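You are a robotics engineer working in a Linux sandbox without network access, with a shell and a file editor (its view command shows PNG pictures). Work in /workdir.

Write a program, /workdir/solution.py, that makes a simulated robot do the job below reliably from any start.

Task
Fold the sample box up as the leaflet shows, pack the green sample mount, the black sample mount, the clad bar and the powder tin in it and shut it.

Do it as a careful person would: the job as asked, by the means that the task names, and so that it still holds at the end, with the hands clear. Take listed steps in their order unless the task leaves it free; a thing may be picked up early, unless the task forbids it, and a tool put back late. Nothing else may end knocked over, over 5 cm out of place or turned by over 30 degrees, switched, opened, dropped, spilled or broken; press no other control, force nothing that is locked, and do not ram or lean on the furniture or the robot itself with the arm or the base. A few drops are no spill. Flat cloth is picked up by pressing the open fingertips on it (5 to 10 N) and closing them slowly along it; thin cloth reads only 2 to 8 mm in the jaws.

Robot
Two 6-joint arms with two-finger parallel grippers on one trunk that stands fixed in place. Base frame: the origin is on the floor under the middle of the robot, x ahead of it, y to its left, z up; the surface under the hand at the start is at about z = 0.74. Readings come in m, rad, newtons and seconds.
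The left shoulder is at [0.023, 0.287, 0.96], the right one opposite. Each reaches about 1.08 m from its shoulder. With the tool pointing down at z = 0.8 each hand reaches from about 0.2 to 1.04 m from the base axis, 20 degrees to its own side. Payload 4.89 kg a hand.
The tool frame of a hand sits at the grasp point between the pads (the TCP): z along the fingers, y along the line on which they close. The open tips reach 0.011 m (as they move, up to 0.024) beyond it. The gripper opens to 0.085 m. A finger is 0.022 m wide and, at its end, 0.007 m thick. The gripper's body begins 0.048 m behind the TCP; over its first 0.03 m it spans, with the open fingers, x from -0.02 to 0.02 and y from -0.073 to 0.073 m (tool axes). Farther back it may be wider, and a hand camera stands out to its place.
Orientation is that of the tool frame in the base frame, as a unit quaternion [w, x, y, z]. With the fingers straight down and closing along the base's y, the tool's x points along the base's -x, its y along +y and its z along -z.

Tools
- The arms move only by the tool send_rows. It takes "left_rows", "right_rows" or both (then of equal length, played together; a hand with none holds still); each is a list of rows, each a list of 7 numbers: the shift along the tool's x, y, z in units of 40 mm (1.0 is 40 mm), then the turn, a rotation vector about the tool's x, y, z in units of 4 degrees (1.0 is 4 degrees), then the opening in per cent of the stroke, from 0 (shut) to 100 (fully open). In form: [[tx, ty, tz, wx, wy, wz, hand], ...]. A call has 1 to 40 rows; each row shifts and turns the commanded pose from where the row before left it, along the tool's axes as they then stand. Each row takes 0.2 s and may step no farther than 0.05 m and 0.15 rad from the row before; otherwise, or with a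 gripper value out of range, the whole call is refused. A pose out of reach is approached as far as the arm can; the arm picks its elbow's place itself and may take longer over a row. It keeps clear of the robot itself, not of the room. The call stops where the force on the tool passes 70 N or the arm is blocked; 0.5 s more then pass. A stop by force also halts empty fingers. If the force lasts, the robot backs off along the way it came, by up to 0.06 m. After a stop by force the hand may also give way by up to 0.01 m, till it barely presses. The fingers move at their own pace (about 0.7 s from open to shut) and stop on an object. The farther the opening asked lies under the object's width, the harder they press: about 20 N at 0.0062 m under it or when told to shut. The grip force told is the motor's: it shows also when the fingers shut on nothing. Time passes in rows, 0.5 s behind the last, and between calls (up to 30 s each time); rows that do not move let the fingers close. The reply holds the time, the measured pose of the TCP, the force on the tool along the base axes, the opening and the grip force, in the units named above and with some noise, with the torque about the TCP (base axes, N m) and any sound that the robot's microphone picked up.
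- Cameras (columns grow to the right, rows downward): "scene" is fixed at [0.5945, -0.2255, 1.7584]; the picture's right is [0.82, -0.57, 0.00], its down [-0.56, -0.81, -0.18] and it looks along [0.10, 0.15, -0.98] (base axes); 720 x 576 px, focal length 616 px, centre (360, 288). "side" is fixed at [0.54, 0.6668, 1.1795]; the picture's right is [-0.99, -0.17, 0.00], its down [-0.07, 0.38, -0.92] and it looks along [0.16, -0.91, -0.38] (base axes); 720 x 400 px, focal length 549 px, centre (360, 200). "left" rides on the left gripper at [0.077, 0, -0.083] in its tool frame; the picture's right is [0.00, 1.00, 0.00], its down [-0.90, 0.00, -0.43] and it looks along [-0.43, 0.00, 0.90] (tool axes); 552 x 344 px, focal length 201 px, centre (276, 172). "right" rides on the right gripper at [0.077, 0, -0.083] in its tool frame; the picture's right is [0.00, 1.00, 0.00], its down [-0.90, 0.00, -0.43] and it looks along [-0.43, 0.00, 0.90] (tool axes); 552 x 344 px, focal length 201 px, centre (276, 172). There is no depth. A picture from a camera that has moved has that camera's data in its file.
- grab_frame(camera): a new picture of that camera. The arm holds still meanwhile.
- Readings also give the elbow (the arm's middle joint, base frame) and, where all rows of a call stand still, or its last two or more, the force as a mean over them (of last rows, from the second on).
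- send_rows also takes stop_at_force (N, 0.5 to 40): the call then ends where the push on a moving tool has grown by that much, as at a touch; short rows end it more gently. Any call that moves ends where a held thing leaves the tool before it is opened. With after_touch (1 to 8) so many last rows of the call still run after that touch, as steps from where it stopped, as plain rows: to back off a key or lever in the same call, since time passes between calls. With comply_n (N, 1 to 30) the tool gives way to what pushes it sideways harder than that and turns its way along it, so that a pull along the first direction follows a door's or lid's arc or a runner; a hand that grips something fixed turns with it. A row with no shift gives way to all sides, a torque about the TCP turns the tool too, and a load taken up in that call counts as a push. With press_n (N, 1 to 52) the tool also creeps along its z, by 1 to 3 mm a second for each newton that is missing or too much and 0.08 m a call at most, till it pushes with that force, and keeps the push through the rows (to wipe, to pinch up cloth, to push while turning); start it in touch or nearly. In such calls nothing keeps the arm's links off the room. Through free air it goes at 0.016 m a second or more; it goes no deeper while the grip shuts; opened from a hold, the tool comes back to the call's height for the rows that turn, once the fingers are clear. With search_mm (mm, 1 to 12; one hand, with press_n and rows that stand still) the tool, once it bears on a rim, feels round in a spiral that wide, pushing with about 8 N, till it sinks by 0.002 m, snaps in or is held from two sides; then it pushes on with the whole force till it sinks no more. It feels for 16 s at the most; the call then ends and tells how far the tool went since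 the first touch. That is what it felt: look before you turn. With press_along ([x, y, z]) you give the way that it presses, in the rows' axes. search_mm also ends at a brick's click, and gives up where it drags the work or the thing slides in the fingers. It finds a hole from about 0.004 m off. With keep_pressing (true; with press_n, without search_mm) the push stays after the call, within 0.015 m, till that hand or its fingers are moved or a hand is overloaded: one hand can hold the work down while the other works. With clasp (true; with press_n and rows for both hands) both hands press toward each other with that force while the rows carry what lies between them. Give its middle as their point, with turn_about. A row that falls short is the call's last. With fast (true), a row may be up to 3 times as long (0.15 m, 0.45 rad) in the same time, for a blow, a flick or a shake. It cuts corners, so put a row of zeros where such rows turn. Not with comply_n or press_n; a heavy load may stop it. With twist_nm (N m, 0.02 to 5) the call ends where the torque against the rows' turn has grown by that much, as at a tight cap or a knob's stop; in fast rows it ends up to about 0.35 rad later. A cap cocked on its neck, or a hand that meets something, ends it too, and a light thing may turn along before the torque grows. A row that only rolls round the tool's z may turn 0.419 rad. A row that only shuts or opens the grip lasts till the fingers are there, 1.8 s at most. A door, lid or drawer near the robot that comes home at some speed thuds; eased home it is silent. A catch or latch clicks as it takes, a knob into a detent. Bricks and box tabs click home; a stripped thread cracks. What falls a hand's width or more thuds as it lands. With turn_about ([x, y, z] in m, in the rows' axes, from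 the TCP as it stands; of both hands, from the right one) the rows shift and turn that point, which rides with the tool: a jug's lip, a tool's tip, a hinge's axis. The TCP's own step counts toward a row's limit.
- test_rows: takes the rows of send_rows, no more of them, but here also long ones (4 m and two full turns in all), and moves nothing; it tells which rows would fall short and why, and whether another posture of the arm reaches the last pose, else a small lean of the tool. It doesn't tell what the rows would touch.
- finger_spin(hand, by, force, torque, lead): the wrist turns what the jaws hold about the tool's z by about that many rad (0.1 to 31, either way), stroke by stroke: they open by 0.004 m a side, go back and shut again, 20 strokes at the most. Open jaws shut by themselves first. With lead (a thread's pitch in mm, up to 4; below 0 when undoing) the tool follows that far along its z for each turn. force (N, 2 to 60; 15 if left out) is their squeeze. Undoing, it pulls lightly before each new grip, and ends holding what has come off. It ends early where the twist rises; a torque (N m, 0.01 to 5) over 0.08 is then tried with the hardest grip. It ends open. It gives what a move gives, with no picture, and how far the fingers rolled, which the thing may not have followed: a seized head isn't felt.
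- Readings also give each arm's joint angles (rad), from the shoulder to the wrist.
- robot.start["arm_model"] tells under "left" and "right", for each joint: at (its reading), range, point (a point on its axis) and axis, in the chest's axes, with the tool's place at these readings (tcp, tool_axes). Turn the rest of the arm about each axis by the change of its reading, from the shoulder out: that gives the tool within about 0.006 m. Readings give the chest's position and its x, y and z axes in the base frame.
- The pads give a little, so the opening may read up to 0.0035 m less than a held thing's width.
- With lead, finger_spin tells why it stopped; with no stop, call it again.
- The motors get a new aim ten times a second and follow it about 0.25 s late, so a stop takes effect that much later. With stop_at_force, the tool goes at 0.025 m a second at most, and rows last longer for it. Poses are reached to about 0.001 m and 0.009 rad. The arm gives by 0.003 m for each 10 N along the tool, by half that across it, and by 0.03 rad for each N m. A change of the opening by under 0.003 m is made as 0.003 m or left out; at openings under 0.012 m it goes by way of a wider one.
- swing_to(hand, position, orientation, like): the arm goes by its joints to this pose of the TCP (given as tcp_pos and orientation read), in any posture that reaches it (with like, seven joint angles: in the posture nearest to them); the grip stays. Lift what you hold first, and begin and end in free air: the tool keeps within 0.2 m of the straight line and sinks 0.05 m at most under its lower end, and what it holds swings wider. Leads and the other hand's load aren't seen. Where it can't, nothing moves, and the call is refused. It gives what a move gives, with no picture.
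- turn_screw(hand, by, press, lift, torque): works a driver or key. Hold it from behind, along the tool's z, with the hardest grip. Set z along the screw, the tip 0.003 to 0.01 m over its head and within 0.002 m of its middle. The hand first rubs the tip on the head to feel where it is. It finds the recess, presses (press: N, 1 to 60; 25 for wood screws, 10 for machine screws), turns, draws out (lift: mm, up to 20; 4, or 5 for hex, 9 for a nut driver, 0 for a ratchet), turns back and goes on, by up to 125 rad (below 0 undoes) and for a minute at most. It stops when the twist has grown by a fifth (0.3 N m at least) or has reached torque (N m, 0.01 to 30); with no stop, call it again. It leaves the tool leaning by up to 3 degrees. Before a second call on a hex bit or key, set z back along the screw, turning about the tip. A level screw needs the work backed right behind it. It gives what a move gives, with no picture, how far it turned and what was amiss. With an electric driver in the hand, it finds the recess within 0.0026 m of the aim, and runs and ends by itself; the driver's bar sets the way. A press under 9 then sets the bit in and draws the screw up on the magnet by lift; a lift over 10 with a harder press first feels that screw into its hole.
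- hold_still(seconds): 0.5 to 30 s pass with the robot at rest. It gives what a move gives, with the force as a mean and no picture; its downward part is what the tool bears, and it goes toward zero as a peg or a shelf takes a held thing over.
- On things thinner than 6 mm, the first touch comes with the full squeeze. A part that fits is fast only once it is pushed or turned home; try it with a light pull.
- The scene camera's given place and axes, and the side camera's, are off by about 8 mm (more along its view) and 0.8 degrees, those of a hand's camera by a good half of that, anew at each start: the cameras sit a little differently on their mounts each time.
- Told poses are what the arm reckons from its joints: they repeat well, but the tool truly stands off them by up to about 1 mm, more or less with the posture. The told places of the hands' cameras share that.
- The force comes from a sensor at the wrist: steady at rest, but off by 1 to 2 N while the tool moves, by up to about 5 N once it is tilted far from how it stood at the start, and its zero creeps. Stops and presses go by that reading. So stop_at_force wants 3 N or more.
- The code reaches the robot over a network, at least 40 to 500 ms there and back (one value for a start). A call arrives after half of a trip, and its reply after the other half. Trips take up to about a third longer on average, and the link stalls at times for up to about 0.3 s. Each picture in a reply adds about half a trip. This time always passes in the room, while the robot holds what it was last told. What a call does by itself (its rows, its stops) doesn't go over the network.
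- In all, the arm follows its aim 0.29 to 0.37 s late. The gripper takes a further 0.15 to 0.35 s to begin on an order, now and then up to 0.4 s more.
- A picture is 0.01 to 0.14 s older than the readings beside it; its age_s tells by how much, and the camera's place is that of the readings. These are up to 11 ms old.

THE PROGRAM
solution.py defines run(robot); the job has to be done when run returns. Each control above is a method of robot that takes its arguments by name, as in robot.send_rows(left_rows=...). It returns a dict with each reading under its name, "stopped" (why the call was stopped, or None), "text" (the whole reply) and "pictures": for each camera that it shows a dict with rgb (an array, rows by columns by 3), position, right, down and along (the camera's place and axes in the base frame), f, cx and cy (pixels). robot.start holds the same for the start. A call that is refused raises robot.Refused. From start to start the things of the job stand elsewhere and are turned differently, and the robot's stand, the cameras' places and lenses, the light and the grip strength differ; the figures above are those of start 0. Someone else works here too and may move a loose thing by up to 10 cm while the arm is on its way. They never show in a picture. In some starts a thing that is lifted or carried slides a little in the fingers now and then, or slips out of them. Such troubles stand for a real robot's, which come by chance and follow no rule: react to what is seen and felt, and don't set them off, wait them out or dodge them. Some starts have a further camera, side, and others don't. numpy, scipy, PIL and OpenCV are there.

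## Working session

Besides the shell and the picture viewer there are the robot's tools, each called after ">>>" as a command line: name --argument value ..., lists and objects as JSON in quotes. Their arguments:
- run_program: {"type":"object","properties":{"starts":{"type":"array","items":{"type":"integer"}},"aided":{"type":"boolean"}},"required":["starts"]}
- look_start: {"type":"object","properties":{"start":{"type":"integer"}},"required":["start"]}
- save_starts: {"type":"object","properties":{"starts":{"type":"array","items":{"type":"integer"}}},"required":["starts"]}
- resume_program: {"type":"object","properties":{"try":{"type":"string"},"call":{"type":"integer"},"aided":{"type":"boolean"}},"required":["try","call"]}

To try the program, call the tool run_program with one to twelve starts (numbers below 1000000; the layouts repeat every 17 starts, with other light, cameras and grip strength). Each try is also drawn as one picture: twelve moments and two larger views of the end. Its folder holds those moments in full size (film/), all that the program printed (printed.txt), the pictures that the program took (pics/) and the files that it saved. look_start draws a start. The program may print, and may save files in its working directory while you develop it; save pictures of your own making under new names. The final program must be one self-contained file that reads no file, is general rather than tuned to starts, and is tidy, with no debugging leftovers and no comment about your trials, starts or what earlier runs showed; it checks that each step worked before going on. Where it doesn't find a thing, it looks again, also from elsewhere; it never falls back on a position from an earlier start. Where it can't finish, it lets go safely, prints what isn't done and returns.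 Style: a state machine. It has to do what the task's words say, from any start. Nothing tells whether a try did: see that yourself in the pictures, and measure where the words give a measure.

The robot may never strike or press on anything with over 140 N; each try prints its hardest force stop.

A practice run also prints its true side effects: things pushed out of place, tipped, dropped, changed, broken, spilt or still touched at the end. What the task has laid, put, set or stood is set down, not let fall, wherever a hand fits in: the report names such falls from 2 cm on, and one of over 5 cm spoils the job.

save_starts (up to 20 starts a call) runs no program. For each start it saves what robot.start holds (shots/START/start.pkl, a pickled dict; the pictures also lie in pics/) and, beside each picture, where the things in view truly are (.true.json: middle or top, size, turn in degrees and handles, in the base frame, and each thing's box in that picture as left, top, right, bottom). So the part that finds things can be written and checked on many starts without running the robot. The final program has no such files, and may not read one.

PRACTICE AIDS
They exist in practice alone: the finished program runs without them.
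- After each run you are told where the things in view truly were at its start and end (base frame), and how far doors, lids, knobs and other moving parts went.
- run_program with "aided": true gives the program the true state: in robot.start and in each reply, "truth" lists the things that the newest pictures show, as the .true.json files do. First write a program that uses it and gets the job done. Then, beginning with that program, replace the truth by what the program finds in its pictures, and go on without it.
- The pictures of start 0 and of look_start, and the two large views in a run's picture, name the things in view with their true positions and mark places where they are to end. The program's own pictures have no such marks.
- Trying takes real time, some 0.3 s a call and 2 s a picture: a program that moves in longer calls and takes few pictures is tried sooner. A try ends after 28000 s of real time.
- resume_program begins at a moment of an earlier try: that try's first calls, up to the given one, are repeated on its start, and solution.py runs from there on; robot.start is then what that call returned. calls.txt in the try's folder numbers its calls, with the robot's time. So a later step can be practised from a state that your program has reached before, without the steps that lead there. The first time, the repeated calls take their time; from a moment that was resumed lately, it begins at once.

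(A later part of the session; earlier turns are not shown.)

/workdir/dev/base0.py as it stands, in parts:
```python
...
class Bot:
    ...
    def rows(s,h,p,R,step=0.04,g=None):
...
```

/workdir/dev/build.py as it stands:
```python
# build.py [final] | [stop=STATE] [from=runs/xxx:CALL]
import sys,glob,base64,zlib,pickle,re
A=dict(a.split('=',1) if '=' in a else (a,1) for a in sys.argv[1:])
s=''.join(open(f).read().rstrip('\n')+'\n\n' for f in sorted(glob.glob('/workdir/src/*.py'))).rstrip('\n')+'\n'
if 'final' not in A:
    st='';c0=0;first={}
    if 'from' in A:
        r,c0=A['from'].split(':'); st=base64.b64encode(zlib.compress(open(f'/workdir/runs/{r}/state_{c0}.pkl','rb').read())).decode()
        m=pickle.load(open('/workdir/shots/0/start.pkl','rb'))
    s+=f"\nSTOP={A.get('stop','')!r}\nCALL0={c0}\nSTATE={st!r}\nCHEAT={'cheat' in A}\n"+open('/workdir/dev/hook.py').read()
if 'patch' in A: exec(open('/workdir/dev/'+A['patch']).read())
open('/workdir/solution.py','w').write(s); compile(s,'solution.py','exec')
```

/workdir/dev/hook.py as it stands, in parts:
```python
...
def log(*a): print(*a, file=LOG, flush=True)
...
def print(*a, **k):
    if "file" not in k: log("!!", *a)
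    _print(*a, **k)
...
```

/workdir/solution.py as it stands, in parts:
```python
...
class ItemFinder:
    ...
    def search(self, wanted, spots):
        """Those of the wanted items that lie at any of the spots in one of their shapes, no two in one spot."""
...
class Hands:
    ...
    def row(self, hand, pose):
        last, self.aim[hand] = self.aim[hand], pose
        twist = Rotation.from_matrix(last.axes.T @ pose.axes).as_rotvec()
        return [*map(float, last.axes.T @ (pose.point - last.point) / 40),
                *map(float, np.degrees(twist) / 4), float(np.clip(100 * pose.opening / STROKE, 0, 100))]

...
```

```bash
cd /workdir && cp dev/final_v10.py solution.py; grep -v angle runs/088_start250/log.txt | cut -c1-150
```

```text
== after #91 next ('turn_ears', 'left') box [ 524.7 -155.3    7.9] cpu 1 true rfe:-22 lfe:-17 rs:89 ls:88 rbe:-22 lbe:-17
#92 200s  |l [0.3 120.3 70.2] e[0.3 0.4 0.2] F[-1 1 0] o0.0 |r F[ 0 -2 48] rfe:-22 lfe:-17 rs:89 ls:88 rbe:-22 lbe:-17
   look#95 match 0.91 doubt 0.09 moved [0.  0.1] 0.0 miss [-1.3 -0.2] -0.1
#96 203s  |l [78.8 132.6 65.4] e[-0.4 -0.8 0.4] F[-1 0 0] o0.0 |r F[ 0 -2 48] 
#97 206s s |l [78.9 132.7 11.6] e[-0.4 -0.7 0.6] F[-1 0 1] o0.0 |r F[ 0 -2 48] 
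#98 207s  |l [89.3 122.2 11.8] e[-0.8 -1.1 0.8] F[-1 1 0] o0.0 |r F[ 0 -2 48] 
#99 208s  |l [94.7 119.  12.1] e[-0.8 -0.8 1.1] F[-1 1 0] o0.0 |r F[ 0 -2 47] 
#100 209s  |l [99.6 114.  12. ] e[-0.7 -0.8 1. ] F[-1 0 1] o0.0 |r F[ 0 -2 48] 
#101 210s  |l [102.7 107.9 11.3] e[-1.4 -1.  0.3] F[-1 0 1] o0.0 |r F[ 0 -2 48] lbe:-8
#102 212s  |l [105.4 101.6 12.1] e[-1.2 -1.  1.1] F[-1 1 1] o0.0 |r F[ 0 -2 48] lbe:4
#103 213s  |l [107.2 96.6 11.2] e[-1.1 -0.9 0.2] F[0 0 1] o0.0 |r F[ 0 -1 48] lbe:14
#104 214s  |l [108.3 90.9 11.7] e[-0.7 -0.7 0.4] F[1 1 0] o0.0 |r F[ 0 -2 48] lbe:24
#105 215s  |l [107.7 84.1 12.8] e[-0.9 -1.1 0.5] F[1 1 1] o0.0 |r F[ 0 -1 47] lbe:36
#106 216s  |l [105.6 78.  13.1] e[-1. -0.8 -0. ] F[1 1 0] o0.0 |r F[ 0 -1 48] lbe:46
#108 218s  |l [102.2 71.6 15. ] e[-1. -1.  0.9] F[1 1 0] o0.0 |r F[ 0 -1 48] ls:90 lbe:60
#110 219s  |l [97.7 65.9 15.4] e[-0.9 -1.2 0.4] F[2 1 1] o0.0 |r F[ 0 -1 48] lbe:71
#111 220s  |l [91.4 61.8 16.3] e[-0.9 -1.  0.4] F[1 1 0] o0.0 |r F[ 0 -2 47] lbe:84
#112 221s  |l [84.3 58.6 17.2] e[-0.8 -0.9 0.3] F[2 0 0] o0.0 |r F[ 0 -2 47] lbe:96
#113 222s  |l [78.6 56.6 18.4] e[-0.9 -1.2 0.6] F[1 1 0] o0.0 |r F[ 0 -2 47] ls:88 lbe:108
#114 223s  |l [73.8 55.8 18.7] e[-1.1 -1. -0. ] F[1 0 0] o0.0 |r F[ 0 -1 48] lbe:116
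#115 225s  |l [69.1 55.4 20.1] e[-1. -1.  0.4] F[1 0 0] o0.0 |r F[ 0 -2 48] ls:86 lbe:122
#116 226s  |l [63.4 56.1 20.6] e[-1.3 -0.7 0.6] F[1 0 0] o0.0 |r F[ 0 -1 47] lbe:130
#117 227s  |l [57.5 57.1 20.4] e[-1.5 -1.3 0.4] F[1 0 0] o0.0 |r F[ 0 -1 47] lbe:136
#118 228s  |l [52.6 60.3 20.5] e[-0.9 -0.9 0.5] F[1 0 0] o0.0 |r F[ 0 -1 47] ls:83 lbe:144
#119 229s  |l [47. 64.7 20.2] e[-1.4 -0.7 0.2] F[1 0 0] o0.0 |r F[ 0 -1 48] lbe:153
#120 235s wait |l [47.1 64.6 20.3] e[-1.3 -0.8 0.3] F[0 0 0] o0.0 |r [34.3 -45.8  3.6] e[-0.6 -2.5 19. ] F[0 -1 48] o0.0 
#121 237s  |l [94.1 63.8 65.3] e[-1.5 -0.9 -0.2] F[0 0 0] o0.0 |r F[ 1 -1 47] lbe:90
#122 240s  |l [-80.4 132.8 64.8] e[-0.6 -0.5 -0.2] F[0 0 0] o0.0 |r F[ 0 -1 48] 
#123 243s s |l [-80. 131.9 11.1] e[-0.2 -1.5 0.1] F[0 0 1] o0.0 |r F[ 0 -1 48] 
#124 245s  |l [-91. 122.8 11. ] e[-0.4 -0.3 0. ] F[0 0 1] o0.0 |r F[ 0 -1 48] 
#125 246s  |l [-96.1 118.8 12.2] e[-0.2 -0.7 1.2] F[0 -1 1] o0.0 |r F[ 0 -1 47] 
#126 248s  |l [-100.4 114.5  11.9] e[0.2 -0.1 0.9] F[0 0 1] o0.0 |r F[ 0 -1 47] lfe:-14
#127 249s  |l [-104.4 108.1  12.1] e[-0.1 -0.4 1.1] F[0 1 0] o0.0 |r F[ 0 -1 47] lfe:-4
#128 250s  |l [-107.1 102.5  11.4] e[-0.4 0.2 0.4] F[0 1 0] o0.0 |r F[ 0 -1 47] lfe:6
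#129 251s  |l [-108.7  96.4  12. ] e[-0.3 -0.6 1. ] F[-1 1 0] o0.0 |r F[ 0 -1 48] lfe:17
#130 252s  |l [-109.4  91.4  12. ] e[-0.4 0.2 0.7] F[-1 1 0] o0.0 |r F[ 0 -1 48] lfe:24
#131 253s  |l [-109.1  84.9  12.2] e[-0.6 0. -0.1] F[-1 1 0] o0.0 |r F[ 0 -1 48] lfe:33
#132 254s  |l [-107.  78.  13.8] e[-0.5 -0.5 0.5] F[-1 2 0] o0.0 |r F[ 0 -1 48] lfe:44 ls:85
#134 256s  |l [-103.9  72.1  14.1] e[-0.8 -0.4 0. ] F[-1 1 -1] o0.0 |r F[ 0 -1 47] lfe:55 ls:87
#136 257s  |l [-99.1 66.7 15.6] e[-0.8 -0.3 0.6] F[-1 2 0] o0.0 |r F[ 0 -1 48] lfe:66
#137 258s  |l [-92.6 62.1 16.9] e[-0.5 -0.4 1. ] F[-1 1 0] o0.0 |r F[ 0 -1 48] lfe:78
#138 259s  |l [-85.6 58.8 17.6] e[-0.6 -0.6 0.7] F[-1 1 0] o0.0 |r F[ 0 -1 48] lfe:89
#139 260s  |l [-80.1 58.  18.5] e[-0.9 0.2 0.7] F[-1 1 -1] o0.0 |r F[ 0 -1 48] lfe:100
#140 261s  |l [-75.6 56.8 19.3] e[-0.9 -0.  0.6] F[-1 1 0] o0.0 |r F[ 0 -1 48] lfe:108 ls:85
#141 262s  |l [-70.4 56.  20.3] e[-0.7 -0.4 0.6] F[-1 0 0] o0.0 |r F[ 0 -1 48] lfe:116
#142 264s  |l [-64.6 56.5 20.8] e[-0.3 -0.5 0.8] F[-1 0 0] o0.0 |r F[ 0 -1 47] lfe:124
#143 265s  |l [-58.7 58.3 20.5] e[0. -0.3 0.5] F[-1 0 0] o0.0 |r F[ 0 -1 48] lfe:133
#144 266s  |l [-53.8 60.3 20.7] e[-0.6 -1.1 0.7] F[-1 0 0] o0.0 |r F[ 0 -1 48] lfe:140
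#145 267s  |l [-49.3 64.1 20.5] e[-1.1 -1.4 0.5] F[-1 0 0] o0.0 |r F[ 0 -1 48] lfe:149 ls:83
#146 272s wait |l [-49.1 64.2 20.5] e[-1. -1.3 0.5] F[-1 0 0] o0.0 |r [34.3 -45.6  3.6] e[-0.6 -2.3 19. ] F[0 -1 48] o0.0 
#147 275s  |l [-96.5 63.9 66.1] e[-1. -0.8 0.6] F[0 1 -1] o0.0 |r F[ 0 -1 47] lfe:88
#148 279s  |l [-0.2 117.9 65.3] e[-0.3 -0.7 0.3] F[0 0 -1] o0.0 |r F[ 0 -1 48] ls:88
#149 281s  |l [-0.5 108.9 80.3] e[-0.5 -1.1 0.3] F[0 0 -1] o0.0 |r F[ 0 -1 48] 
   look#152 match 0.91 doubt 0.09 moved [-0.3  0.3] 0.0 miss [-1.6  0.2] -0.1 ls 87/88 lbe 89/90 lfe 88/88
== after #152 next ('turn_ears', 'right') box [ 524.4 -154.8    7.9] cpu 6 true rfe:-22 lfe:88 rs:89 ls:88 rbe:-22 lbe:90
#153 292s  |l [57.8 198.1 90.9] e[0.3 -0.  0.9] F[0 0 0] o0.0 |r [-1.7 -200.2  88.8] e[-3.7 -2.3 -1.2] F[0 0 0] o0.0 
#154 293s  |r [ 3.2 -197.7  89.9] e[0.7 0.5 -0.1] F[-1 1 0] o0.0 
#155 297s  |l [34.5 44.9 60.3] e[-0.4 -0.2 0.3] F[0 0 1] o0.0 
   look#158 match 0.83 doubt 0.07 moved [-1.8 -0.1] -0.1 miss [-1.4  0.1] -0.2
#159 299s  |l [35.3 45. 60.6] e[0.4 -0.  0.6] F[0 0 1] o0.0 
#160 302s s |l [35.1 45.5 9.2] e[0.1 0.4 0.2] F[0 0 1] o0.0 
#161 305s pkp |l [35.3 45.3 4. ] e[0.2 0.3 -5. ] F[-10  6 48] o0.0 
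#162 307s pkp |l [35.3 45.3 4.1] e[1.7 1. 19.2] F[-1 1 48] o0.0 
#163 312s  |l F[-1  1 48] |r [ 0.7 -119.8  70.6] e[0.7 0.3 0.6] F[0 0 -1] o0.0 
   look#166 match 0.83 doubt 0.09 moved [ 0.4 -0.5] 0.0 miss [-1.  -0.4] -0.2
#167 315s  |l F[-1  1 48] |r [78.9 -134.1  65.4] e[-0.2 -0.9 0.4] F[0 0 -1] o0.0 
#168 318s s |l F[-1  1 48] |r [78.1 -132.9  11.2] e[-1.  0.3 0.2] F[0 0 0] o0.0 
#169 319s  |l F[-1  0 48] |r [89.5 -123.4  11.4] e[-0.6 -0.1 0.4] F[0 -1 -1] o0.0 
#170 320s  |l F[-1  1 47] |r [94.8 -119.4  11.8] e[-0.5 0.2 0.8] F[0 0 -1] o0.0 
#171 321s  |l F[-1  0 48] |r [99.2 -114.5  11.2] e[-1.  0.3 0.2] F[0 0 -1] o0.0 rbe:-19
#172 322s  |l F[-1  1 48] |r [103.3 -109.1  11.5] e[-0.7 -0.3 0.5] F[1 -1 -1] o0.0 rbe:-8
#173 323s  |l F[-1  1 48] |r [105.8 -103.2  11. ] e[-0.8 -0.8 -0.1] F[0 -1 -1] o0.0 rbe:2
#174 324s  |l F[-1  1 48] |r [107.4 -96.8 12.1] e[-0.9 0.4 1.1] F[1 -1 0] o0.0 rbe:14
#175 326s  |l F[-1  1 48] |r [108.1 -91.1 12.2] e[-1.  0.3 0.8] F[1 -1 -1] o0.0 rbe:24
#176 327s  |l F[-1  1 48] |r [108.1 -86.  12.7] e[-0.5 -0.9 0.5] F[0 -1 -1] o0.0 rbe:32
#177 328s  |l F[-1  1 47] |r [105.8 -79.3 13.4] e[-0.8 -0.6 0.2] F[0 -1 -1] o0.0 rbe:44
#179 329s  |l F[-1  1 48] |r [102.7 -73.1 14.7] e[-0.6 -0.6 0.7] F[1 -1 0] o0.0 rbe:57
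#181 331s  |l F[-1  1 48] |r [98.1 -67.2 15.8] e[-0.3 -0.2 0.7] F[0 -1 0] o0.0 rbe:69
#182 332s  |l F[-1  1 47] |r [91.7 -62.5 16.3] e[-0.6 -0.1 0.3] F[1 0 -1] o0.0 rbe:82
#183 333s  |l F[-1  1 47] |r [85.2 -60.1 18.2] e[-0. -0.8 1.3] F[1 0 -1] o0.0 rbe:94
#184 334s  |l F[-1  1 48] |r [78.9 -57.3 18.2] e[-0.3 0.3 0.4] F[1 0 0] o0.0 rbe:106
#185 335s  |l F[-1  1 47] |r [74.6 -57.  20.1] e[-0.2 -0.4 1.4] F[0 0 0] o0.0 rs:87 rbe:113
#186 336s  |l F[-1  1 48] |r [68.9 -55.8 20. ] e[-0.9 0.3 0.4] F[0 1 -1] o0.0 rbe:122
#187 337s  |l F[-1  1 47] |r [64.3 -56.9 21.2] e[-0.2 -0.1 1.2] F[0 0 -1] o0.0 rs:84 rbe:128
#188 338s  |l F[-1  1 47] |r [59.1 -58.5 20.1] e[0.1 -0.2 0.1] F[1 1 -1] o0.0 rbe:135
#189 339s  |l F[-1  0 47] |r [52.9 -61.1 20.2] e[-0.4 0.1 0.2] F[0 1 -1] o0.0 rbe:143
#190 340s  |l F[ 0  1 47] |r [48.1 -65.1 20.9] e[-0.2 0.3 0.9] F[0 1 -1] o0.0 rs:81 rbe:151
#191 346s wait |l [34.9 45.6 4.1] e[-0.3 2. 18.6] F[-1 0 48] o0.0 |r [47.9 -65.3 21.1] e[-0.3 -0.  1.1] F[0 1 0] o0.0 
#192 349s  |l F[-1  1 48] |r [95. -65. 66.] e[-0.3 -0.5 0.5] F[-1 0 0] o0.0 rbe:89
#193 351s  |l F[-1 -1 47] |r [-81. -133.2  65.2] e[-1.1 -0.2 0.2] F[0 0 -1] o0.0 
#194 354s s |l F[-1 -1 47] |r [-80.8 -132.1  12.2] e[-0.8 1.  1.2] F[0 0 0] o0.0 
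#195 355s  |l F[-1 -1 47] |r [-91.3 -122.1  12.3] e[-0.5 0.8 1.3] F[1 -1 -1] o0.0 
#196 356s  |l F[-1 -1 47] |r [-97.1 -118.3  12.4] e[-1.1 0.9 1.4] F[1 0 0] o0.0 
#197 357s  |l F[-1 -1 47] |r [-101.6 -113.  13. ] e[-0.9 1.2 2. ] F[1 -1 -1] o0.0 rfe:-12
#198 358s  |l F[-1 -1 47] |r [-105.6 -107.6  12.7] e[-1.2 0.5 1.7] F[0 -1 -1] o0.0 rfe:-3
#199 360s  |l F[-1 -1 47] |r [-107.1 -101.7  12.5] e[-0.2 0.5 1.5] F[1 -1 -1] o0.0 rfe:7
#200 361s  |l F[-1 -1 47] |r [-108.7 -96.4  12.9] e[-0.3 0.6 1.9] F[0 -1 0] o0.0 rfe:17
#201 362s  |l F[-1 -1 48] |r [-109.7 -90.3  12.9] e[-0.5 0.7 1.6] F[0 -1 -1] o0.0 rfe:26
#202 363s  |l F[-1 -1 47] |r [-109.3 -84.3  13.9] e[-0.9 0.4 1.6] F[0 -1 -1] o0.0 rfe:34
#203 364s  |l F[-1 -2 47] |r [-106.8 -77.5  15.5] e[-0.4 0.8 2.2] F[-1 -1 -1] o0.0 rfe:45 rs:85
#205 365s  |l F[-1 -1 47] |r [-103.8 -71.6  15.5] e[-0.7 0.6 1.4] F[-1 -1 -1] o0.0 rfe:55 rs:88
#207 367s  |l F[-1 -1 47] |r [-99.2 -66.1 16.5] e[-1.1 0.6 1.4] F[-1 -1 -1] o0.0 rfe:66
#208 368s  |l F[-1 -1 47] |r [-92.7 -61.5 17.9] e[-0.7 0.8 1.9] F[-1 0 0] o0.0 rfe:79
#209 369s  |l F[-1 -1 47] |r [-85.7 -58.6 18.7] e[-0.8 0.6 1.8] F[-1 0 -1] o0.0 rfe:89
#210 370s  |l F[-1 -1 47] |r [-80.4 -57.1 19.4] e[-1.  0.6 1.6] F[-1 0 -1] o0.0 rfe:100
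#211 371s  |l F[-1 -1 47] |r [-75.4 -55.9 20.5] e[-0.5 0.8 1.8] F[-1 1 0] o0.0 rfe:109
#212 372s  |l F[-1 -1 47] |r [-70.8 -55.6 21. ] e[-1.  0.6 1.3] F[-1 0 0] o0.0 rfe:117 rs:86
#213 373s  |l F[-1 -1 48] |r [-65.9 -56.1 21.5] e[-1.4 0.8 1.5] F[-1 0 0] o0.0 rfe:124
#214 374s  |l F[-1 -1 47] |r [-59.3 -57.7 21.4] e[-0.5 0.7 1.4] F[-1 1 0] o0.0 rfe:133
#215 376s  |l F[-1 -1 47] |r [-54.3 -60.9 21.3] e[-1.  0.3 1.3] F[-1 1 0] o0.0 rfe:141 rs:84
#216 377s  |l F[-1 -1 47] |r [-49.7 -64.2 21.5] e[-1.4 1.2 1.5] F[-1 1 0] o0.0 rfe:150
#217 382s wait |l [35.1 45.8 4.2] e[-0.2 2.3 18.6] F[-1 -1 47] o0.0 |r [-49.4 -64.3 21.7] e[-1.2 1.1 1.7] F[-1 1 0] o0.0 
#218 385s  |l F[ 0 -1 47] |r [-96.7 -64.6 67. ] e[-1.2 -0.1 1.5] F[0 1 -1] o0.0 rfe:88
#219 389s  |l F[ 1  1 47] |r [-0.8 -118.3  65.8] e[-0.9 0.  0.8] F[0 1 -1] o0.0 rs:89
#220 391s  |l F[ 1  1 47] |r [-0.8 -110.3  80.8] e[-0.8 -0.4 0.8] F[0 0 0] o0.0 
   look#223 match 0.85 doubt 0.09 moved [-0.2 -0.3] 0.0 miss [-1.2 -0.7] -0.2 rs 88/89 rbe 88/89 rfe 88/88
== after #223 next ('roll_front',) box [ 522.8 -155.7    7.8] cpu 11 true rfe:88 lfe:88 rs:89 ls:88 rbe:89 lbe:90
```

```bash
cd /workdir && cat > dev/p_fine.py <<'E'
old="""        for first in range(0, len(rows), 40):
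            steps = {hand + "_rows": [self.row(hand, row[hand]) for row in rows[first:first + 40]] for hand in ways}
"""
assert old in s
s=s.replace(old,"""        import inspect
        where = [f"{f.function}:{f.lineno}" for f in inspect.stack(0)[1:5] if f.function not in ("move", "shift", "grip", "feel", "run", "lower", "move_both")][:2]
        N = 40 if options or any(w.startswith("travel") for w in where) else 2
        log("      @", *where, len(rows))
        for first in range(0, len(rows), N):
            steps = {hand + "_rows": [self.row(hand, row[hand]) for row in rows[first:first + N]] for hand in ways}
""")
E
python3 dev/build.py patch=p_fine.py; cp solution.py dev/fine.py
```

```text
(no output)
```

>>> run_program --starts '[252,185,241,243,245,247]' --aided true

```text
start 252: the program ran to its end; ended at 1590 s after 1038 calls; force stops 0; side effects: none; picture: runs/089_start252/film.png
truly, at the start (base frame, m): sample box middle [0.666, -0.234, 0.741], turned -119.0 degrees; green sample mount middle [0.661, 0.084, 0.75], turned 90.0 degrees; sample box inside top [0.667, -0.235, 0.743], turned -119.0 degrees; black sample mount middle [0.604, -0.013, 0.75], turned 51.0 degrees; clad bar middle [0.574, -0.554, 0.749], turned -12.0 degrees; powder tin middle [0.663, -0.428, 0.752], turned -103.0 degrees; sample box right back ear middle [0.695, -0.378, 0.741], turned to 0.0 degrees (shut 90.0, open 0.0); sample box right side middle [0.611, -0.331, 0.741], turned to 0.0 degrees (shut 90.0, open 0.0); sample box left front ear middle [0.635, -0.09, 0.741], turned to 0.0 degrees (shut 90.0, open 0.0); sample box inner wall middle [0.542, -0.165, 0.741], turned to 0.0 degrees (shut 90.0, open 0.0); sample box right lid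 wing middle [0.782, -0.416, 0.741], turned to 0.0 degrees (shut 90.0, open 0.0); sample box wall top middle [0.562, -0.176, 0.741], turned to 0.0 degrees (shut 90.0, open 0.0); sample box right front ear middle [0.527, -0.283, 0.741], turned to 0.0 degrees (shut 90.0, open 0.0); sample box front wall middle [0.582, -0.187, 0.741], turned to -0.0 degrees (shut 90.0, open 0.0); outer cone middle [0.68, 0.265, 0.876], turned -90.0 degrees; sample box left side middle [0.72, -0.137, 0.741], turned to 0.0 degrees (shut 90.0, open 0.0)
truly, at the end (base frame, m): sample box middle [0.561, -0.139, 0.741], turned -85.0 degrees; green sample mount middle [0.532, -0.107, 0.753], turned 95.0 degrees; sample box inside top [0.563, -0.139, 0.743], turned -85.0 degrees; black sample mount middle [0.587, -0.102, 0.753], turned 57.0 degrees; clad bar middle [0.596, -0.17, 0.752], turned -85.0 degrees; powder tin middle [0.54, -0.173, 0.755], turned -98.0 degrees; sample box right front ear middle [0.494, -0.213, 0.761], turned to 89.5 degrees (shut 90.0, open 0.0); sample box wall top middle [0.488, -0.146, 0.78], turned to 91.6 degrees (shut 90.0, open 0.0); sample box front wall middle [0.485, -0.146, 0.761], turned to 89.2 degrees (shut 90.0, open 0.0); sample box inner wall middle [0.492, -0.145, 0.761], turned to 87.4 degrees (shut 90.0, open 0.0); sample box lid flap middle [0.498, -0.145, 0.758], turned to 99.9 degrees (shut 90.0, open 0.0); sample box right side middle [0.569, -0.231, 0.761], turned to 89.3 degrees (shut 90.0, open 0.0); sample box right lid wing middle [0.572, -0.226, 0.762], turned to 87.1 degrees (shut 90.0, open 0.0); outer cone middle [0.68, 0.265, 0.876], turned -90.0 degrees; sample box lid middle [0.566, -0.139, 0.777], turned to 92.2 degrees (shut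 90.0, open 0.0); union nut middle [0.68, 0.265, 0.839], turned -90.0 degrees
truly, parts that move: sample box right back ear turns from 90 (shut) to 0 (open) degrees: 0 at the start, -42.4 to 153 on the way, 90 at the end; sample box right side turns from 90 (shut) to 0 (open) degrees: 0 at the start, -0.1 to 149.9 on the way, 89.3 at the end; sample box left front ear turns from 90 (shut) to 0 (open) degrees: 0 at the start, -39 to 151.9 on the way, 89.5 at the end; sample box inner wall turns from 90 (shut) to 0 (open) degrees: 0 at the start, -0.7 to 109.7 on the way, 87.4 at the end; sample box right lid wing turns from 90 (shut) to 0 (open) degrees: 0 at the start, 0 to 123.1 on the way, 87.1 at the end; sample box wall top turns from 90 (shut) to 0 (open) degrees: 0 at the start, -0.5 to 98.8 on the way, 91.6 at the end; sample box right front ear turns from 90 (shut) to 0 (open) degrees: 0 at the start, -42.4 to 150.8 on the way, 89.5 at the end; sample box front wall turns from 90 (shut) to 0 (open) degrees: -0 at the start, -0 to 91.6 on the way, 89.2 at the end
The box is folded, packed and shut.

start 185: the program ran to its end; ended at 1476 s after 1035 calls; force stops 0; side effects: none; picture: runs/089_start185/film.png
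truly, at the start (base frame, m): sample box middle [0.731, -0.256, 0.741], turned -82.0 degrees; green sample mount middle [0.647, -0.032, 0.75], turned 92.0 degrees; sample box inside top [0.733, -0.256, 0.743], turned -82.0 degrees; black sample mount middle [0.864, -0.048, 0.75], turned -61.0 degrees; clad bar middle [0.974, -0.405, 0.749], turned -41.0 degrees; powder tin middle [0.588, -0.436, 0.752], turned 143.0 degrees; outer cone middle [0.78, 0.265, 0.876], turned -90.0 degrees; union nut middle [0.78, 0.265, 0.839], turned -90.0 degrees; scrap tray middle [0.86, 0.11, 0.752], turned -90.0 degrees; sample box right front ear middle [0.649, -0.379, 0.741], turned to 0.0 degrees (shut 90.0, open 0.0); sample box left side middle [0.716, -0.146, 0.741], turned to 0.0 degrees (shut 90.0, open 0.0); sample box left front ear middle [0.62, -0.159, 0.741], turned to 0.0 degrees (shut 90.0, open 0.0); sample box inner wall middle [0.591, -0.275, 0.741], turned to 0.0 degrees (shut 90.0, open 0.0); sample box left back ear middle [0.811, -0.134, 0.741], turned to 0.0 degrees (shut 90.0, open 0.0); burnt lens middle [0.75, 0.405, 0.748], turned -90.0 degrees; sample box wall top middle [0.613, -0.272, 0.741], turned to 0.0 degrees (shut 90.0, open 0.0)
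truly, at the end (base frame, m): sample box middle [0.642, -0.148, 0.741], turned -85.0 degrees; green sample mount middle [0.613, -0.116, 0.753], turned 97.0 degrees; sample box inside top [0.644, -0.147, 0.743], turned -85.0 degrees; black sample mount middle [0.668, -0.112, 0.753], turned -56.0 degrees; clad bar middle [0.676, -0.177, 0.752], turned -85.0 degrees; powder tin middle [0.621, -0.181, 0.755], turned 148.0 degrees; sample box right front ear middle [0.575, -0.221, 0.761], turned to 89.5 degrees (shut 90.0, open 0.0); sample box wall top middle [0.569, -0.154, 0.78], turned to 90.1 degrees (shut 90.0, open 0.0); sample box front wall middle [0.566, -0.154, 0.761], turned to 89.2 degrees (shut 90.0, open 0.0); sample box inner wall middle [0.573, -0.154, 0.761], turned to 88.9 degrees (shut 90.0, open 0.0); sample box lid flap middle [0.579, -0.153, 0.76], turned to 98.3 degrees (shut 90.0, open 0.0); sample box right side middle [0.651, -0.239, 0.761], turned to 89.2 degrees (shut 90.0, open 0.0); sample box right lid wing middle [0.653, -0.235, 0.763], turned to 87.0 degrees (shut 90.0, open 0.0); sample box left front ear middle [0.563, -0.087, 0.761], turned to 89.5 degrees (shut 90.0, open 0.0)
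truly, parts that move: sample box right front ear turns from 90 (shut) to 0 (open) degrees: 0 at the start, -36.2 to 151.3 on the way, 89.5 at the end; sample box left side turns from 90 (shut) to 0 (open) degrees: 0 at the start, -0.1 to 149.3 on the way, 89.2 at the end; sample box left front ear turns from 90 (shut) to 0 (open) degrees: 0 at the start, -39.9 to 150.6 on the way, 89.5 at the end; sample box inner wall turns from 90 (shut) to 0 (open) degrees: 0 at the start, -0.5 to 109 on the way, 88.9 at the end; sample box left back ear turns from 90 (shut) to 0 (open) degrees: 0 at the start, -39.9 to 154.2 on the way, 90.1 at the end; sample box wall top turns from 90 (shut) to 0 (open) degrees: 0 at the start, -0.6 to 98.6 on the way, 90.1 at the end; sample box front wall turns from 90 (shut) to 0 (open) degrees: -0 at the start, -0 to 91.6 on the way, 89.2 at the end; sample box right side turns from 90 (shut) to 0 (open) degrees: 0 at the start, -0.1 to 148.4 on the way, 89.2 at the end
The box is folded, packed and shut.

start 241: the program ran to its end; ended at 1419 s after 984 calls; force stops 0; side effects: none; picture: runs/089_start241/film.png
truly, at the start (base frame, m): sample box middle [0.736, -0.228, 0.741], turned -83.0 degrees; green sample mount middle [0.597, 0.034, 0.75], turned 178.0 degrees; sample box inside top [0.738, -0.228, 0.743], turned -83.0 degrees; black sample mount middle [0.647, -0.044, 0.75], turned -179.0 degrees; clad bar middle [0.672, -0.482, 0.749], turned -129.0 degrees; powder tin middle [0.882, -0.448, 0.752], turned 118.0 degrees; outer cone middle [0.78, 0.215, 0.876], turned -90.0 degrees; sample box right front ear middle [0.652, -0.35, 0.741], turned to 0.0 degrees (shut 90.0, open 0.0); union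 nut middle [0.78, 0.215, 0.839], turned -90.0 degrees; sample box inner wall middle [0.595, -0.245, 0.741], turned to 0.0 degrees (shut 90.0, open 0.0); sample box wall top middle [0.618, -0.242, 0.741], turned to 0.0 degrees (shut 90.0, open 0.0); sample box right side middle [0.749, -0.339, 0.741], turned to 0.0 degrees (shut 90.0, open 0.0); sample box front wall middle [0.64, -0.24, 0.741], turned to -0.0 degrees (shut 90.0, open 0.0); sample box left front ear middle [0.626, -0.13, 0.741], turned to 0.0 degrees (shut 90.0, open 0.0); sample box left side middle [0.723, -0.118, 0.741], turned to 0.0 degrees (shut 90.0, open 0.0); sample box right back ear middle [0.844, -0.327, 0.741], turned to 0.0 degrees (shut 90.0, open 0.0)
truly, at the end (base frame, m): sample box middle [0.643, -0.186, 0.741], turned -86.0 degrees; green sample mount middle [0.614, -0.154, 0.753], turned -178.0 degrees; sample box inside top [0.645, -0.185, 0.743], turned -86.0 degrees; black sample mount middle [0.67, -0.151, 0.753], turned -174.0 degrees; clad bar middle [0.677, -0.219, 0.752], turned -86.0 degrees; powder tin middle [0.623, -0.219, 0.755], turned 122.0 degrees; sample box right front ear middle [0.575, -0.258, 0.761], turned to 89.5 degrees (shut 90.0, open 0.0); sample box wall top middle [0.57, -0.191, 0.78], turned to 89.2 degrees (shut 90.0, open 0.0); sample box front wall middle [0.566, -0.191, 0.761], turned to 89.2 degrees (shut 90.0, open 0.0); sample box inner wall middle [0.574, -0.191, 0.761], turned to 89.8 degrees (shut 90.0, open 0.0); sample box lid flap middle [0.58, -0.19, 0.759], turned to 98.6 degrees (shut 90.0, open 0.0); sample box left front ear middle [0.565, -0.124, 0.761], turned to 89.5 degrees (shut 90.0, open 0.0); sample box right side middle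 [0.65, -0.277, 0.761], turned to 89.3 degrees (shut 90.0, open 0.0); sample box right lid wing middle [0.652, -0.273, 0.762], turned to 87.1 degrees (shut 90.0, open 0.0); sample box lid middle [0.648, -0.185, 0.777], turned to 91.9 degrees (shut 90.0, open 0.0)
truly, parts that move: sample box right front ear turns from 90 (shut) to 0 (open) degrees: 0 at the start, -41.4 to 150.6 on the way, 89.5 at the end; sample box inner wall turns from 90 (shut) to 0 (open) degrees: 0 at the start, -0.7 to 109.3 on the way, 89.8 at the end; sample box wall top turns from 90 (shut) to 0 (open) degrees: 0 at the start, -1.1 to 98.9 on the way, 89.2 at the end; sample box right side turns from 90 (shut) to 0 (open) degrees: 0 at the start, -0.1 to 149.6 on the way, 89.3 at the end; sample box front wall turns from 90 (shut) to 0 (open) degrees: -0 at the start, -0.2 to 91.5 on the way, 89.2 at the end; sample box left front ear turns from 90 (shut) to 0 (open) degrees: 0 at the start, -35 to 153.4 on the way, 89.5 at the end; sample box left side turns from 90 (shut) to 0 (open) degrees: 0 at the start, -0.1 to 148.1 on the way, 89.2 at the end; sample box right back ear turns from 90 (shut) to 0 (open) degrees: 0 at the start, -41.3 to 153 on the way, 90 at the end
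The box is folded, packed and shut.

start 243: the program ran to its end; ended at 1505 s after 953 calls; force stops 0; side effects: none; picture: runs/089_start243/film.png
truly, at the start (base frame, m): sample box middle [0.685, -0.215, 0.742], turned -109.0 degrees; green sample mount middle [0.681, 0.153, 0.75], turned 27.0 degrees; sample box inside top [0.687, -0.215, 0.743], turned -109.0 degrees; black sample mount middle [0.825, -0.027, 0.75], turned -129.0 degrees; clad bar middle [0.57, -0.438, 0.749], turned 141.0 degrees; powder tin middle [0.808, -0.469, 0.752], turned 65.0 degrees; outer cone middle [0.73, 0.315, 0.876], turned -90.0 degrees; union nut middle [0.73, 0.315, 0.839], turned -90.0 degrees; sample box right front ear middle [0.557, -0.287, 0.742], turned to -0.0 degrees (shut 90.0, open 0.0); sample box right side middle [0.649, -0.32, 0.742], turned to -0.0 degrees (shut 90.0, open 0.0); sample box left front ear middle [0.629, -0.078, 0.742], turned to -0.0 degrees (shut 90.0, open 0.0); sample box right back ear middle [0.739, -0.351, 0.742], turned to 0.0 degrees (shut 90.0, open 0.0); scrap tray middle [0.81, 0.16, 0.752], turned -90.0 degrees; sample box front wall middle [0.594, -0.183, 0.742], turned to -0.0 degrees (shut 90.0, open 0.0); sample box wall top middle [0.573, -0.176, 0.742], turned to 0.0 degrees (shut 90.0, open 0.0); sample box inner wall middle [0.551, -0.168, 0.742], turned to 0.0 degrees (shut 90.0, open 0.0)
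truly, at the end (base frame, m): sample box middle [0.597, -0.147, 0.741], turned -87.0 degrees; green sample mount middle [0.572, -0.116, 0.753], turned 32.0 degrees; sample box inside top [0.598, -0.147, 0.743], turned -87.0 degrees; black sample mount middle [0.624, -0.112, 0.753], turned -125.0 degrees; clad bar middle [0.631, -0.179, 0.752], turned 93.0 degrees; powder tin middle [0.577, -0.182, 0.755], turned 67.0 degrees; sample box right front ear middle [0.527, -0.218, 0.761], turned to 89.5 degrees (shut 90.0, open 0.0); sample box wall top middle [0.523, -0.151, 0.78], turned to 92.1 degrees (shut 90.0, open 0.0); sample box front wall middle [0.52, -0.151, 0.761], turned to 89.2 degrees (shut 90.0, open 0.0); sample box inner wall middle [0.527, -0.15, 0.761], turned to 86.9 degrees (shut 90.0, open 0.0); sample box lid flap middle [0.534, -0.15, 0.759], turned to 100.6 degrees (shut 90.0, open 0.0); sample box right side middle [0.601, -0.239, 0.761], turned to 89.3 degrees (shut 90.0, open 0.0); sample box right lid wing middle [0.604, -0.235, 0.762], turned to 87.1 degrees (shut 90.0, open 0.0); sample box left front ear middle [0.52, -0.083, 0.761], turned to 89.5 degrees (shut 90.0, open 0.0); sample box lid middle [0.601, -0.147, 0.777], turned to 92.2 degrees (shut 90.0, open 0.0); outer cone middle [0.73, 0.315, 0.876], turned -90.0 degrees
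truly, parts that move: sample box right front ear turns from 90 (shut) to 0 (open) degrees: -0 at the start, -42.3 to 152.7 on the way, 89.5 at the end; sample box right side turns from 90 (shut) to 0 (open) degrees: -0 at the start, -0.1 to 149.8 on the way, 89.3 at the end; sample box left front ear turns from 90 (shut) to 0 (open) degrees: -0 at the start, -33.8 to 154.2 on the way, 89.5 at the end; sample box right back ear turns from 90 (shut) to 0 (open) degrees: 0 at the start, -42.2 to 154.7 on the way, 90.1 at the end; sample box front wall turns from 90 (shut) to 0 (open) degrees: -0 at the start, -0.1 to 91.5 on the way, 89.2 at the end; sample box wall top turns from 90 (shut) to 0 (open) degrees: 0 at the start, -1.3 to 98.9 on the way, 92.1 at the end; sample box inner wall turns from 90 (shut) to 0 (open) degrees: 0 at the start, -0.8 to 108.3 on the way, 86.9 at the end; sample box back wall turns from 90 (shut) to 0 (open) degrees: -0.1 at the start, -0.3 to 90.6 on the way, 90.6 at the end
pack green sample mount: the fingers came down on something
The box is folded, packed and shut.

start 245: the program ran to its end; ended at 1726 s after 948 calls; force stops 0; side effects: none; picture: runs/089_start245/film.png
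truly, at the start (base frame, m): sample box middle [0.62, -0.109, 0.741], turned -117.0 degrees; green sample mount middle [0.599, 0.182, 0.75], turned -162.0 degrees; sample box inside top [0.621, -0.11, 0.743], turned -117.0 degrees; black sample mount middle [0.584, 0.111, 0.75], turned -168.0 degrees; clad bar middle [0.467, -0.339, 0.749], turned 64.0 degrees; powder tin middle [0.492, -0.478, 0.752], turned -54.0 degrees; outer cone middle [0.63, 0.315, 0.876], turned -90.0 degrees; union nut middle [0.63, 0.315, 0.839], turned -90.0 degrees; scrap tray middle [0.71, 0.16, 0.752], turned -90.0 degrees; sample box left front ear middle [0.584, 0.034, 0.741], turned to 0.0 degrees (shut 90.0, open 0.0); sample box left side middle [0.671, -0.01, 0.741], turned to 0.0 degrees (shut 90.0, open 0.0); sample box wall top middle [0.514, -0.054, 0.741], turned to 0.0 degrees (shut 90.0, open 0.0); sample box front wall middle [0.534, -0.065, 0.741], turned to -0.0 degrees (shut 90.0, open 0.0); sample box inner wall middle [0.494, -0.044, 0.741], turned to 0.0 degrees (shut 90.0, open 0.0); sample box left back ear middle [0.755, -0.054, 0.741], turned to 0.0 degrees (shut 90.0, open 0.0); head leaflet middle [0.919, 0.315, 0.873], turned -90.0 degrees
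truly, at the end (base frame, m): sample box middle [0.514, -0.143, 0.741], turned -85.0 degrees; green sample mount middle [0.484, -0.111, 0.753], turned -158.0 degrees; sample box inside top [0.516, -0.143, 0.743], turned -85.0 degrees; black sample mount middle [0.54, -0.106, 0.753], turned -163.0 degrees; clad bar middle [0.547, -0.172, 0.752], turned 95.0 degrees; powder tin middle [0.493, -0.178, 0.755], turned -50.0 degrees; sample box right front ear middle [0.446, -0.217, 0.761], turned to 89.5 degrees (shut 90.0, open 0.0); sample box wall top middle [0.441, -0.149, 0.781], turned to 88.8 degrees (shut 90.0, open 0.0); outer cone middle [0.63, 0.315, 0.876], turned -90.0 degrees; sample box right side middle [0.521, -0.235, 0.761], turned to 89.3 degrees (shut 90.0, open 0.0); sample box front wall middle [0.437, -0.15, 0.761], turned to 89.2 degrees (shut 90.0, open 0.0); sample box right lid wing middle [0.524, -0.231, 0.763], turned to 87.1 degrees (shut 90.0, open 0.0); sample box inner wall middle [0.444, -0.149, 0.761], turned to 90.2 degrees (shut 90.0, open 0.0); sample box lid flap middle [0.451, -0.149, 0.759], turned to 99.1 degrees (shut 90.0, open 0.0); union nut middle [0.63, 0.315, 0.839], turned -90.0 degrees; sample box lid middle [0.518, -0.143, 0.777], turned to 91.9 degrees (shut 90.0, open 0.0)
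truly, parts that move: sample box left front ear turns from 90 (shut) to 0 (open) degrees: 0 at the start, -41.6 to 153.2 on the way, 89.5 at the end; sample box left side turns from 90 (shut) to 0 (open) degrees: 0 at the start, -0.1 to 149.6 on the way, 89.3 at the end; sample box wall top turns from 90 (shut) to 0 (open) degrees: 0 at the start, -0.5 to 99.1 on the way, 88.8 at the end; sample box front wall turns from 90 (shut) to 0 (open) degrees: -0 at the start, -0 to 91.6 on the way, 89.2 at the end; sample box inner wall turns from 90 (shut) to 0 (open) degrees: 0 at the start, -0.1 to 109.7 on the way, 90.2 at the end; sample box left back ear turns from 90 (shut) to 0 (open) degrees: 0 at the start, -41.5 to 155.4 on the way, 90.5 at the end; sample box right front ear turns from 90 (shut) to 0 (open) degrees: 0 at the start, -44.2 to 151.7 on the way, 89.5 at the end; sample box right side turns from 90 (shut) to 0 (open) degrees: 0 at the start, -0.1 to 150.3 on the way, 89.3 at the end
The box is folded, packed and shut.

start 247: the program ran to its end; ended at 1306 s after 916 calls; force stops 0; side effects: none; picture: runs/089_start247/film.png
truly, at the start (base frame, m): sample box middle [0.664, -0.183, 0.741], turned -120.0 degrees; green sample mount middle [0.681, 0.134, 0.75], turned 155.0 degrees; sample box inside top [0.665, -0.184, 0.743], turned -120.0 degrees; black sample mount middle [0.72, 0.017, 0.75], turned 121.0 degrees; clad bar middle [0.636, -0.487, 0.749], turned 34.0 degrees; powder tin middle [0.598, -0.375, 0.752], turned 55.0 degrees; sample box right front ear middle [0.524, -0.231, 0.741], turned to 0.0 degrees (shut 90.0, open 0.0); sample box right side middle [0.609, -0.28, 0.741], turned to 0.0 degrees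 (shut 90.0, open 0.0); sample box left front ear middle [0.634, -0.039, 0.741], turned to 0.0 degrees (shut 90.0, open 0.0); outer cone middle [0.73, 0.315, 0.876], turned -90.0 degrees; union nut middle [0.73, 0.315, 0.839], turned -90.0 degrees; sample box inner wall middle [0.541, -0.113, 0.741], turned to 0.0 degrees (shut 90.0, open 0.0); sample box wall top middle [0.56, -0.124, 0.741], turned to 0.0 degrees (shut 90.0, open 0.0); sample box right back ear middle [0.692, -0.327, 0.741], turned to 0.0 degrees (shut 90.0, open 0.0); sample box front wall middle [0.58, -0.136, 0.741], turned to -0.0 degrees (shut 90.0, open 0.0); sample box left side middle [0.719, -0.086, 0.741], turned to 0.0 degrees (shut 90.0, open 0.0)
truly, at the end (base frame, m): sample box middle [0.595, -0.145, 0.741], turned -88.0 degrees; green sample mount middle [0.568, -0.112, 0.753], turned 158.0 degrees; sample box inside top [0.597, -0.145, 0.743], turned -88.0 degrees; black sample mount middle [0.622, -0.11, 0.753], turned 124.0 degrees; clad bar middle [0.629, -0.179, 0.752], turned 92.0 degrees; powder tin middle [0.575, -0.178, 0.755], turned 57.0 degrees; sample box right front ear middle [0.525, -0.215, 0.761], turned to 89.5 degrees (shut 90.0, open 0.0); sample box wall top middle [0.522, -0.148, 0.781], turned to 89.1 degrees (shut 90.0, open 0.0); sample box front wall middle [0.518, -0.148, 0.761], turned to 89.2 degrees (shut 90.0, open 0.0); sample box inner wall middle [0.525, -0.148, 0.761], turned to 89.8 degrees (shut 90.0, open 0.0); sample box lid flap middle [0.531, -0.147, 0.76], turned to 97.3 degrees (shut 90.0, open 0.0); sample box right side middle [0.599, -0.236, 0.761], turned to 89.2 degrees (shut 90.0, open 0.0); sample box right lid wing middle [0.601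, -0.232, 0.763], turned to 87.1 degrees (shut 90.0, open 0.0); sample box left front ear middle [0.519, -0.08, 0.761], turned to 89.5 degrees (shut 90.0, open 0.0); sample box lid middle [0.6, -0.145, 0.778], turned to 91.6 degrees (shut 90.0, open 0.0); outer cone middle [0.73, 0.315, 0.876], turned -90.0 degrees
truly, parts that move: sample box right front ear turns from 90 (shut) to 0 (open) degrees: 0 at the start, -44.3 to 151.2 on the way, 89.5 at the end; sample box right side turns from 90 (shut) to 0 (open) degrees: 0 at the start, -0.1 to 150.3 on the way, 89.2 at the end; sample box left front ear turns from 90 (shut) to 0 (open) degrees: 0 at the start, -39.4 to 151.3 on the way, 89.5 at the end; sample box inner wall turns from 90 (shut) to 0 (open) degrees: 0 at the start, -0.9 to 110 on the way, 89.8 at the end; sample box wall top turns from 90 (shut) to 0 (open) degrees: 0 at the start, -1.4 to 98.7 on the way, 89.1 at the end; sample box right back ear turns from 90 (shut) to 0 (open) degrees: 0 at the start, -44.3 to 152.4 on the way, 90 at the end; sample box front wall turns from 90 (shut) to 0 (open) degrees: -0 at the start, -0.1 to 91.3 on the way, 89.2 at the end; sample box left side turns from 90 (shut) to 0 (open) degrees: 0 at the start, -0.1 to 149.2 on the way, 89.2 at the end
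The box is folded, packed and shut.
```

```bash
cd /workdir && cp dev/final_v10.py solution.py; cat > dev/t48.py <<'E'
import glob,re,sys,numpy as np,collections
src=open('/workdir/dev/fine.py').read().split('\n')
R=collections.defaultdict(dict)
fs=sorted(glob.glob(f'/workdir/runs/{sys.argv[1]}*/log.txt'))
for f in fs:
    st=None;where=None
    for l in open(f):
        if l.startswith('=='): m=re.search(r"next \((.*?)\) box",l); st=m.group(1).replace("'","") if m else None; st=st and (st.split(',')[0] if st.startswith(('pack','park','place')) else st)
        elif l.startswith('      @'): where=tuple(l.split()[1:-1])
        elif l.startswith('#') and 'wait' not in l[:22] and where:
            for h,F in re.findall(r"\|(\w) \[[^\]]*\] e\[[^\]]*\] F\[([^\]]*)\]",l):
                F=np.array(F.split(),float); k=(st,where[0],h)
                if np.linalg.norm(F)>np.linalg.norm(R[k].get(f,0)): R[k][f]=F
for k,v in R.items():
    n=[np.linalg.norm(v.get(f,0)) for f in fs]
    if max(n)>11 and not k[1].startswith('press'):
        print(k,np.round(n).astype(int),v[fs[int(np.argmax(n))]],src[int(k[1].split(':')[1])-1].strip()[:70])
E
python3 dev/t48.py 089; grep -B12 -A8 '^!! pack green' runs/089_start243/log.txt | cut -c1-220
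```

```text
('place', 'place:1473', 'l') [13 13  8  9  9 10] [-5.  1. 12.] self.hands.move_both({hand: [carried(raised(self.hands.aim[hand], -5),
('place', 'place:1473', 'r') [11 11 12 13 14 12] [ 1. -5. 13.] self.hands.move_both({hand: [carried(raised(self.hands.aim[hand], -5),
('crease, right side', 'crease:1529', 'r') [16 18 19 19 19 19] [ -3. -19.  -1.] hands.move(hand, at(length, 0.3, 3), at(grip, 0.2, 3), *arc((8, 16, 24
('crease, right side', 'crease:1532', 'r') [10 12 11 12 12 11] [ -1. -12.   2.] hands.move(hand, at(grip + 2, 0.3, 3), *arc((10, 20, 30, *np.linspace(
('crease, right side', 'crease:1540', 'r') [11 11 12 11 12 12] [-2. -4. 11.] hands.move(hand, *arc([110], grip, 5), *arc([125], grip + 1, 5), *arc(
('crease, right side', 'crease:1543', 'r') [13 16 12 15 14 14] [-3.  0. 16.] hands.shift(hand, Z * np.clip(1.3 * (hinge[2] + height - hands.tip(han
('crease, left side', 'crease:1529', 'l') [18 18 18 18 19 18] [-3. 19.  1.] hands.move(hand, at(length, 0.3, 3), at(grip, 0.2, 3), *arc((8, 16, 24
('crease, left side', 'crease:1532', 'l') [12  9 10  9 11 11] [-1. 12.  1.] hands.move(hand, at(grip + 2, 0.3, 3), *arc((10, 20, 30, *np.linspace(
('crease, left side', 'crease:1540', 'l') [11 10 10 12 10 12] [ 1.  4. 11.] hands.move(hand, *arc([110], grip, 5), *arc([125], grip + 1, 5), *arc(
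('crease, left side', 'crease:1543', 'l') [15 14 14 14 15 14] [-1. -2. 15.] hands.shift(hand, Z * np.clip(1.3 * (hinge[2] + height - hands.tip(han
('roll_front,', 'roll_front:1595', 'r') [16 24 17 17 13 17] [-6.  1. 23.] hands.move("right", *lift, *roll)
('lock_front,', 'swing_inner_wall:1618', 'r') [13 10 11  9  3 12] [13.  2.  1.] hands.move("right", *[at((-73.1, 14), (-73, 14))] * 5)
('lock_front,', 'swing_inner_wall:1622', 'r') [11 12 11  8 14 12] [ -2.  -1. -14.] hands.shift("right", 1.5 * Z)
('lock_front,', 'lock_front:1643', 'r') [22 37  0 35 22  0] [-10.   0.  36.] hands.shift("right", -1.5 * Z)
('crease, right wing', 'crease:1529', 'r') [16 16 16 16 17 16] [  0. -17.   2.] hands.move(hand, at(length, 0.3, 3), at(grip, 0.2, 3), *arc((8, 16, 24
('crease, right wing', 'crease:1532', 'r') [11 11 12 12 12 12] [ -3. -12.   0.] hands.move(hand, at(grip + 2, 0.3, 3), *arc((10, 20, 30, *np.linspace(
      @ travel:953 let_go:1437 15
#641 1003s  |l [-236.  561.  234.7] e[-1. -1.6 -1.1] F[0 -1 -1] o0.0 |r [-297.6 -194.9 233.7] e[-0.2 0.1 -2.1] F[0 1 0] o0.0 
   look#642 match 0.81 doubt 0.13 moved [-0.1  0.1] 0.1 miss [-0.9 -0.5] 0.3 bw 36/46
   items#642 scene green [682.  154.5   0. ] miss 1.8 powde [ 807. -469.    0.] miss 1.0 clad  [ 568.5 -440.5  141. ] miss 2.9 black [713.   61.5   0. ] miss 1.1
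   carry green sample mount ('left', 40, 180, 0) [ 570.2 -115.9    3.3]
      @ travel:953 approach:1831 16
#643 1009s  |l [102.7 296.8 82.2] e[-0.3 -0.7 0.5] F[-1 -1 0] o58.1 bw:36
      @ carry:1851 carry:2099 3
#645 1011s  |l [102.6 296.9 54.7] e[0.1 1. -0.5] F[0 -1 0] o58.1 
#646 1012s  |l [102.5 296.3 41.4] e[-0.1 0.6 -0.3] F[0 0 0] o58.1 
      @ carry:1852 carry:2099 7
#647 1014s s |l [103.1 296.2 19. ] e[0.5 0.5 12.3] F[0 -1 2] o58.1 stopped in row 7 (left hand): the force on the tool changed by as much as was asked; the commanded pose now lies on the row's line 
!! pack green sample mount: the fingers came down on something
      @ free_hands:2009 recover:2015 4
#648 1016s  |l [103.1 296.2 22.8] e[0. -0.2 0.7] F[0 -1 0] o72.2 
#649 1017s  |l [103.1 296.2 22.8] e[0. -0.2 0.7] F[0 -1 0] o72.2 
      @ free_hands:2010 recover:2015 7
#650 1018s  |l [102.9 296.3 32.7] e[-0.1 -0.1 0. ] F[0 -1 0] o72.2 
#651 1019s  |l [103.3 296.1 43.3] e[0.2 -0.2 -0. ] F[0 -1 0] o72.2 
#652 1020s  |l [103.2 296.3 54.2] e[0.2 -0.  0.3] F[0 -1 0] o72.2 
#653 1021s  |l [102.9 296.5 59.5] e[-0.1 0.1 0.2] F[0 -1 0] o72.2 
```

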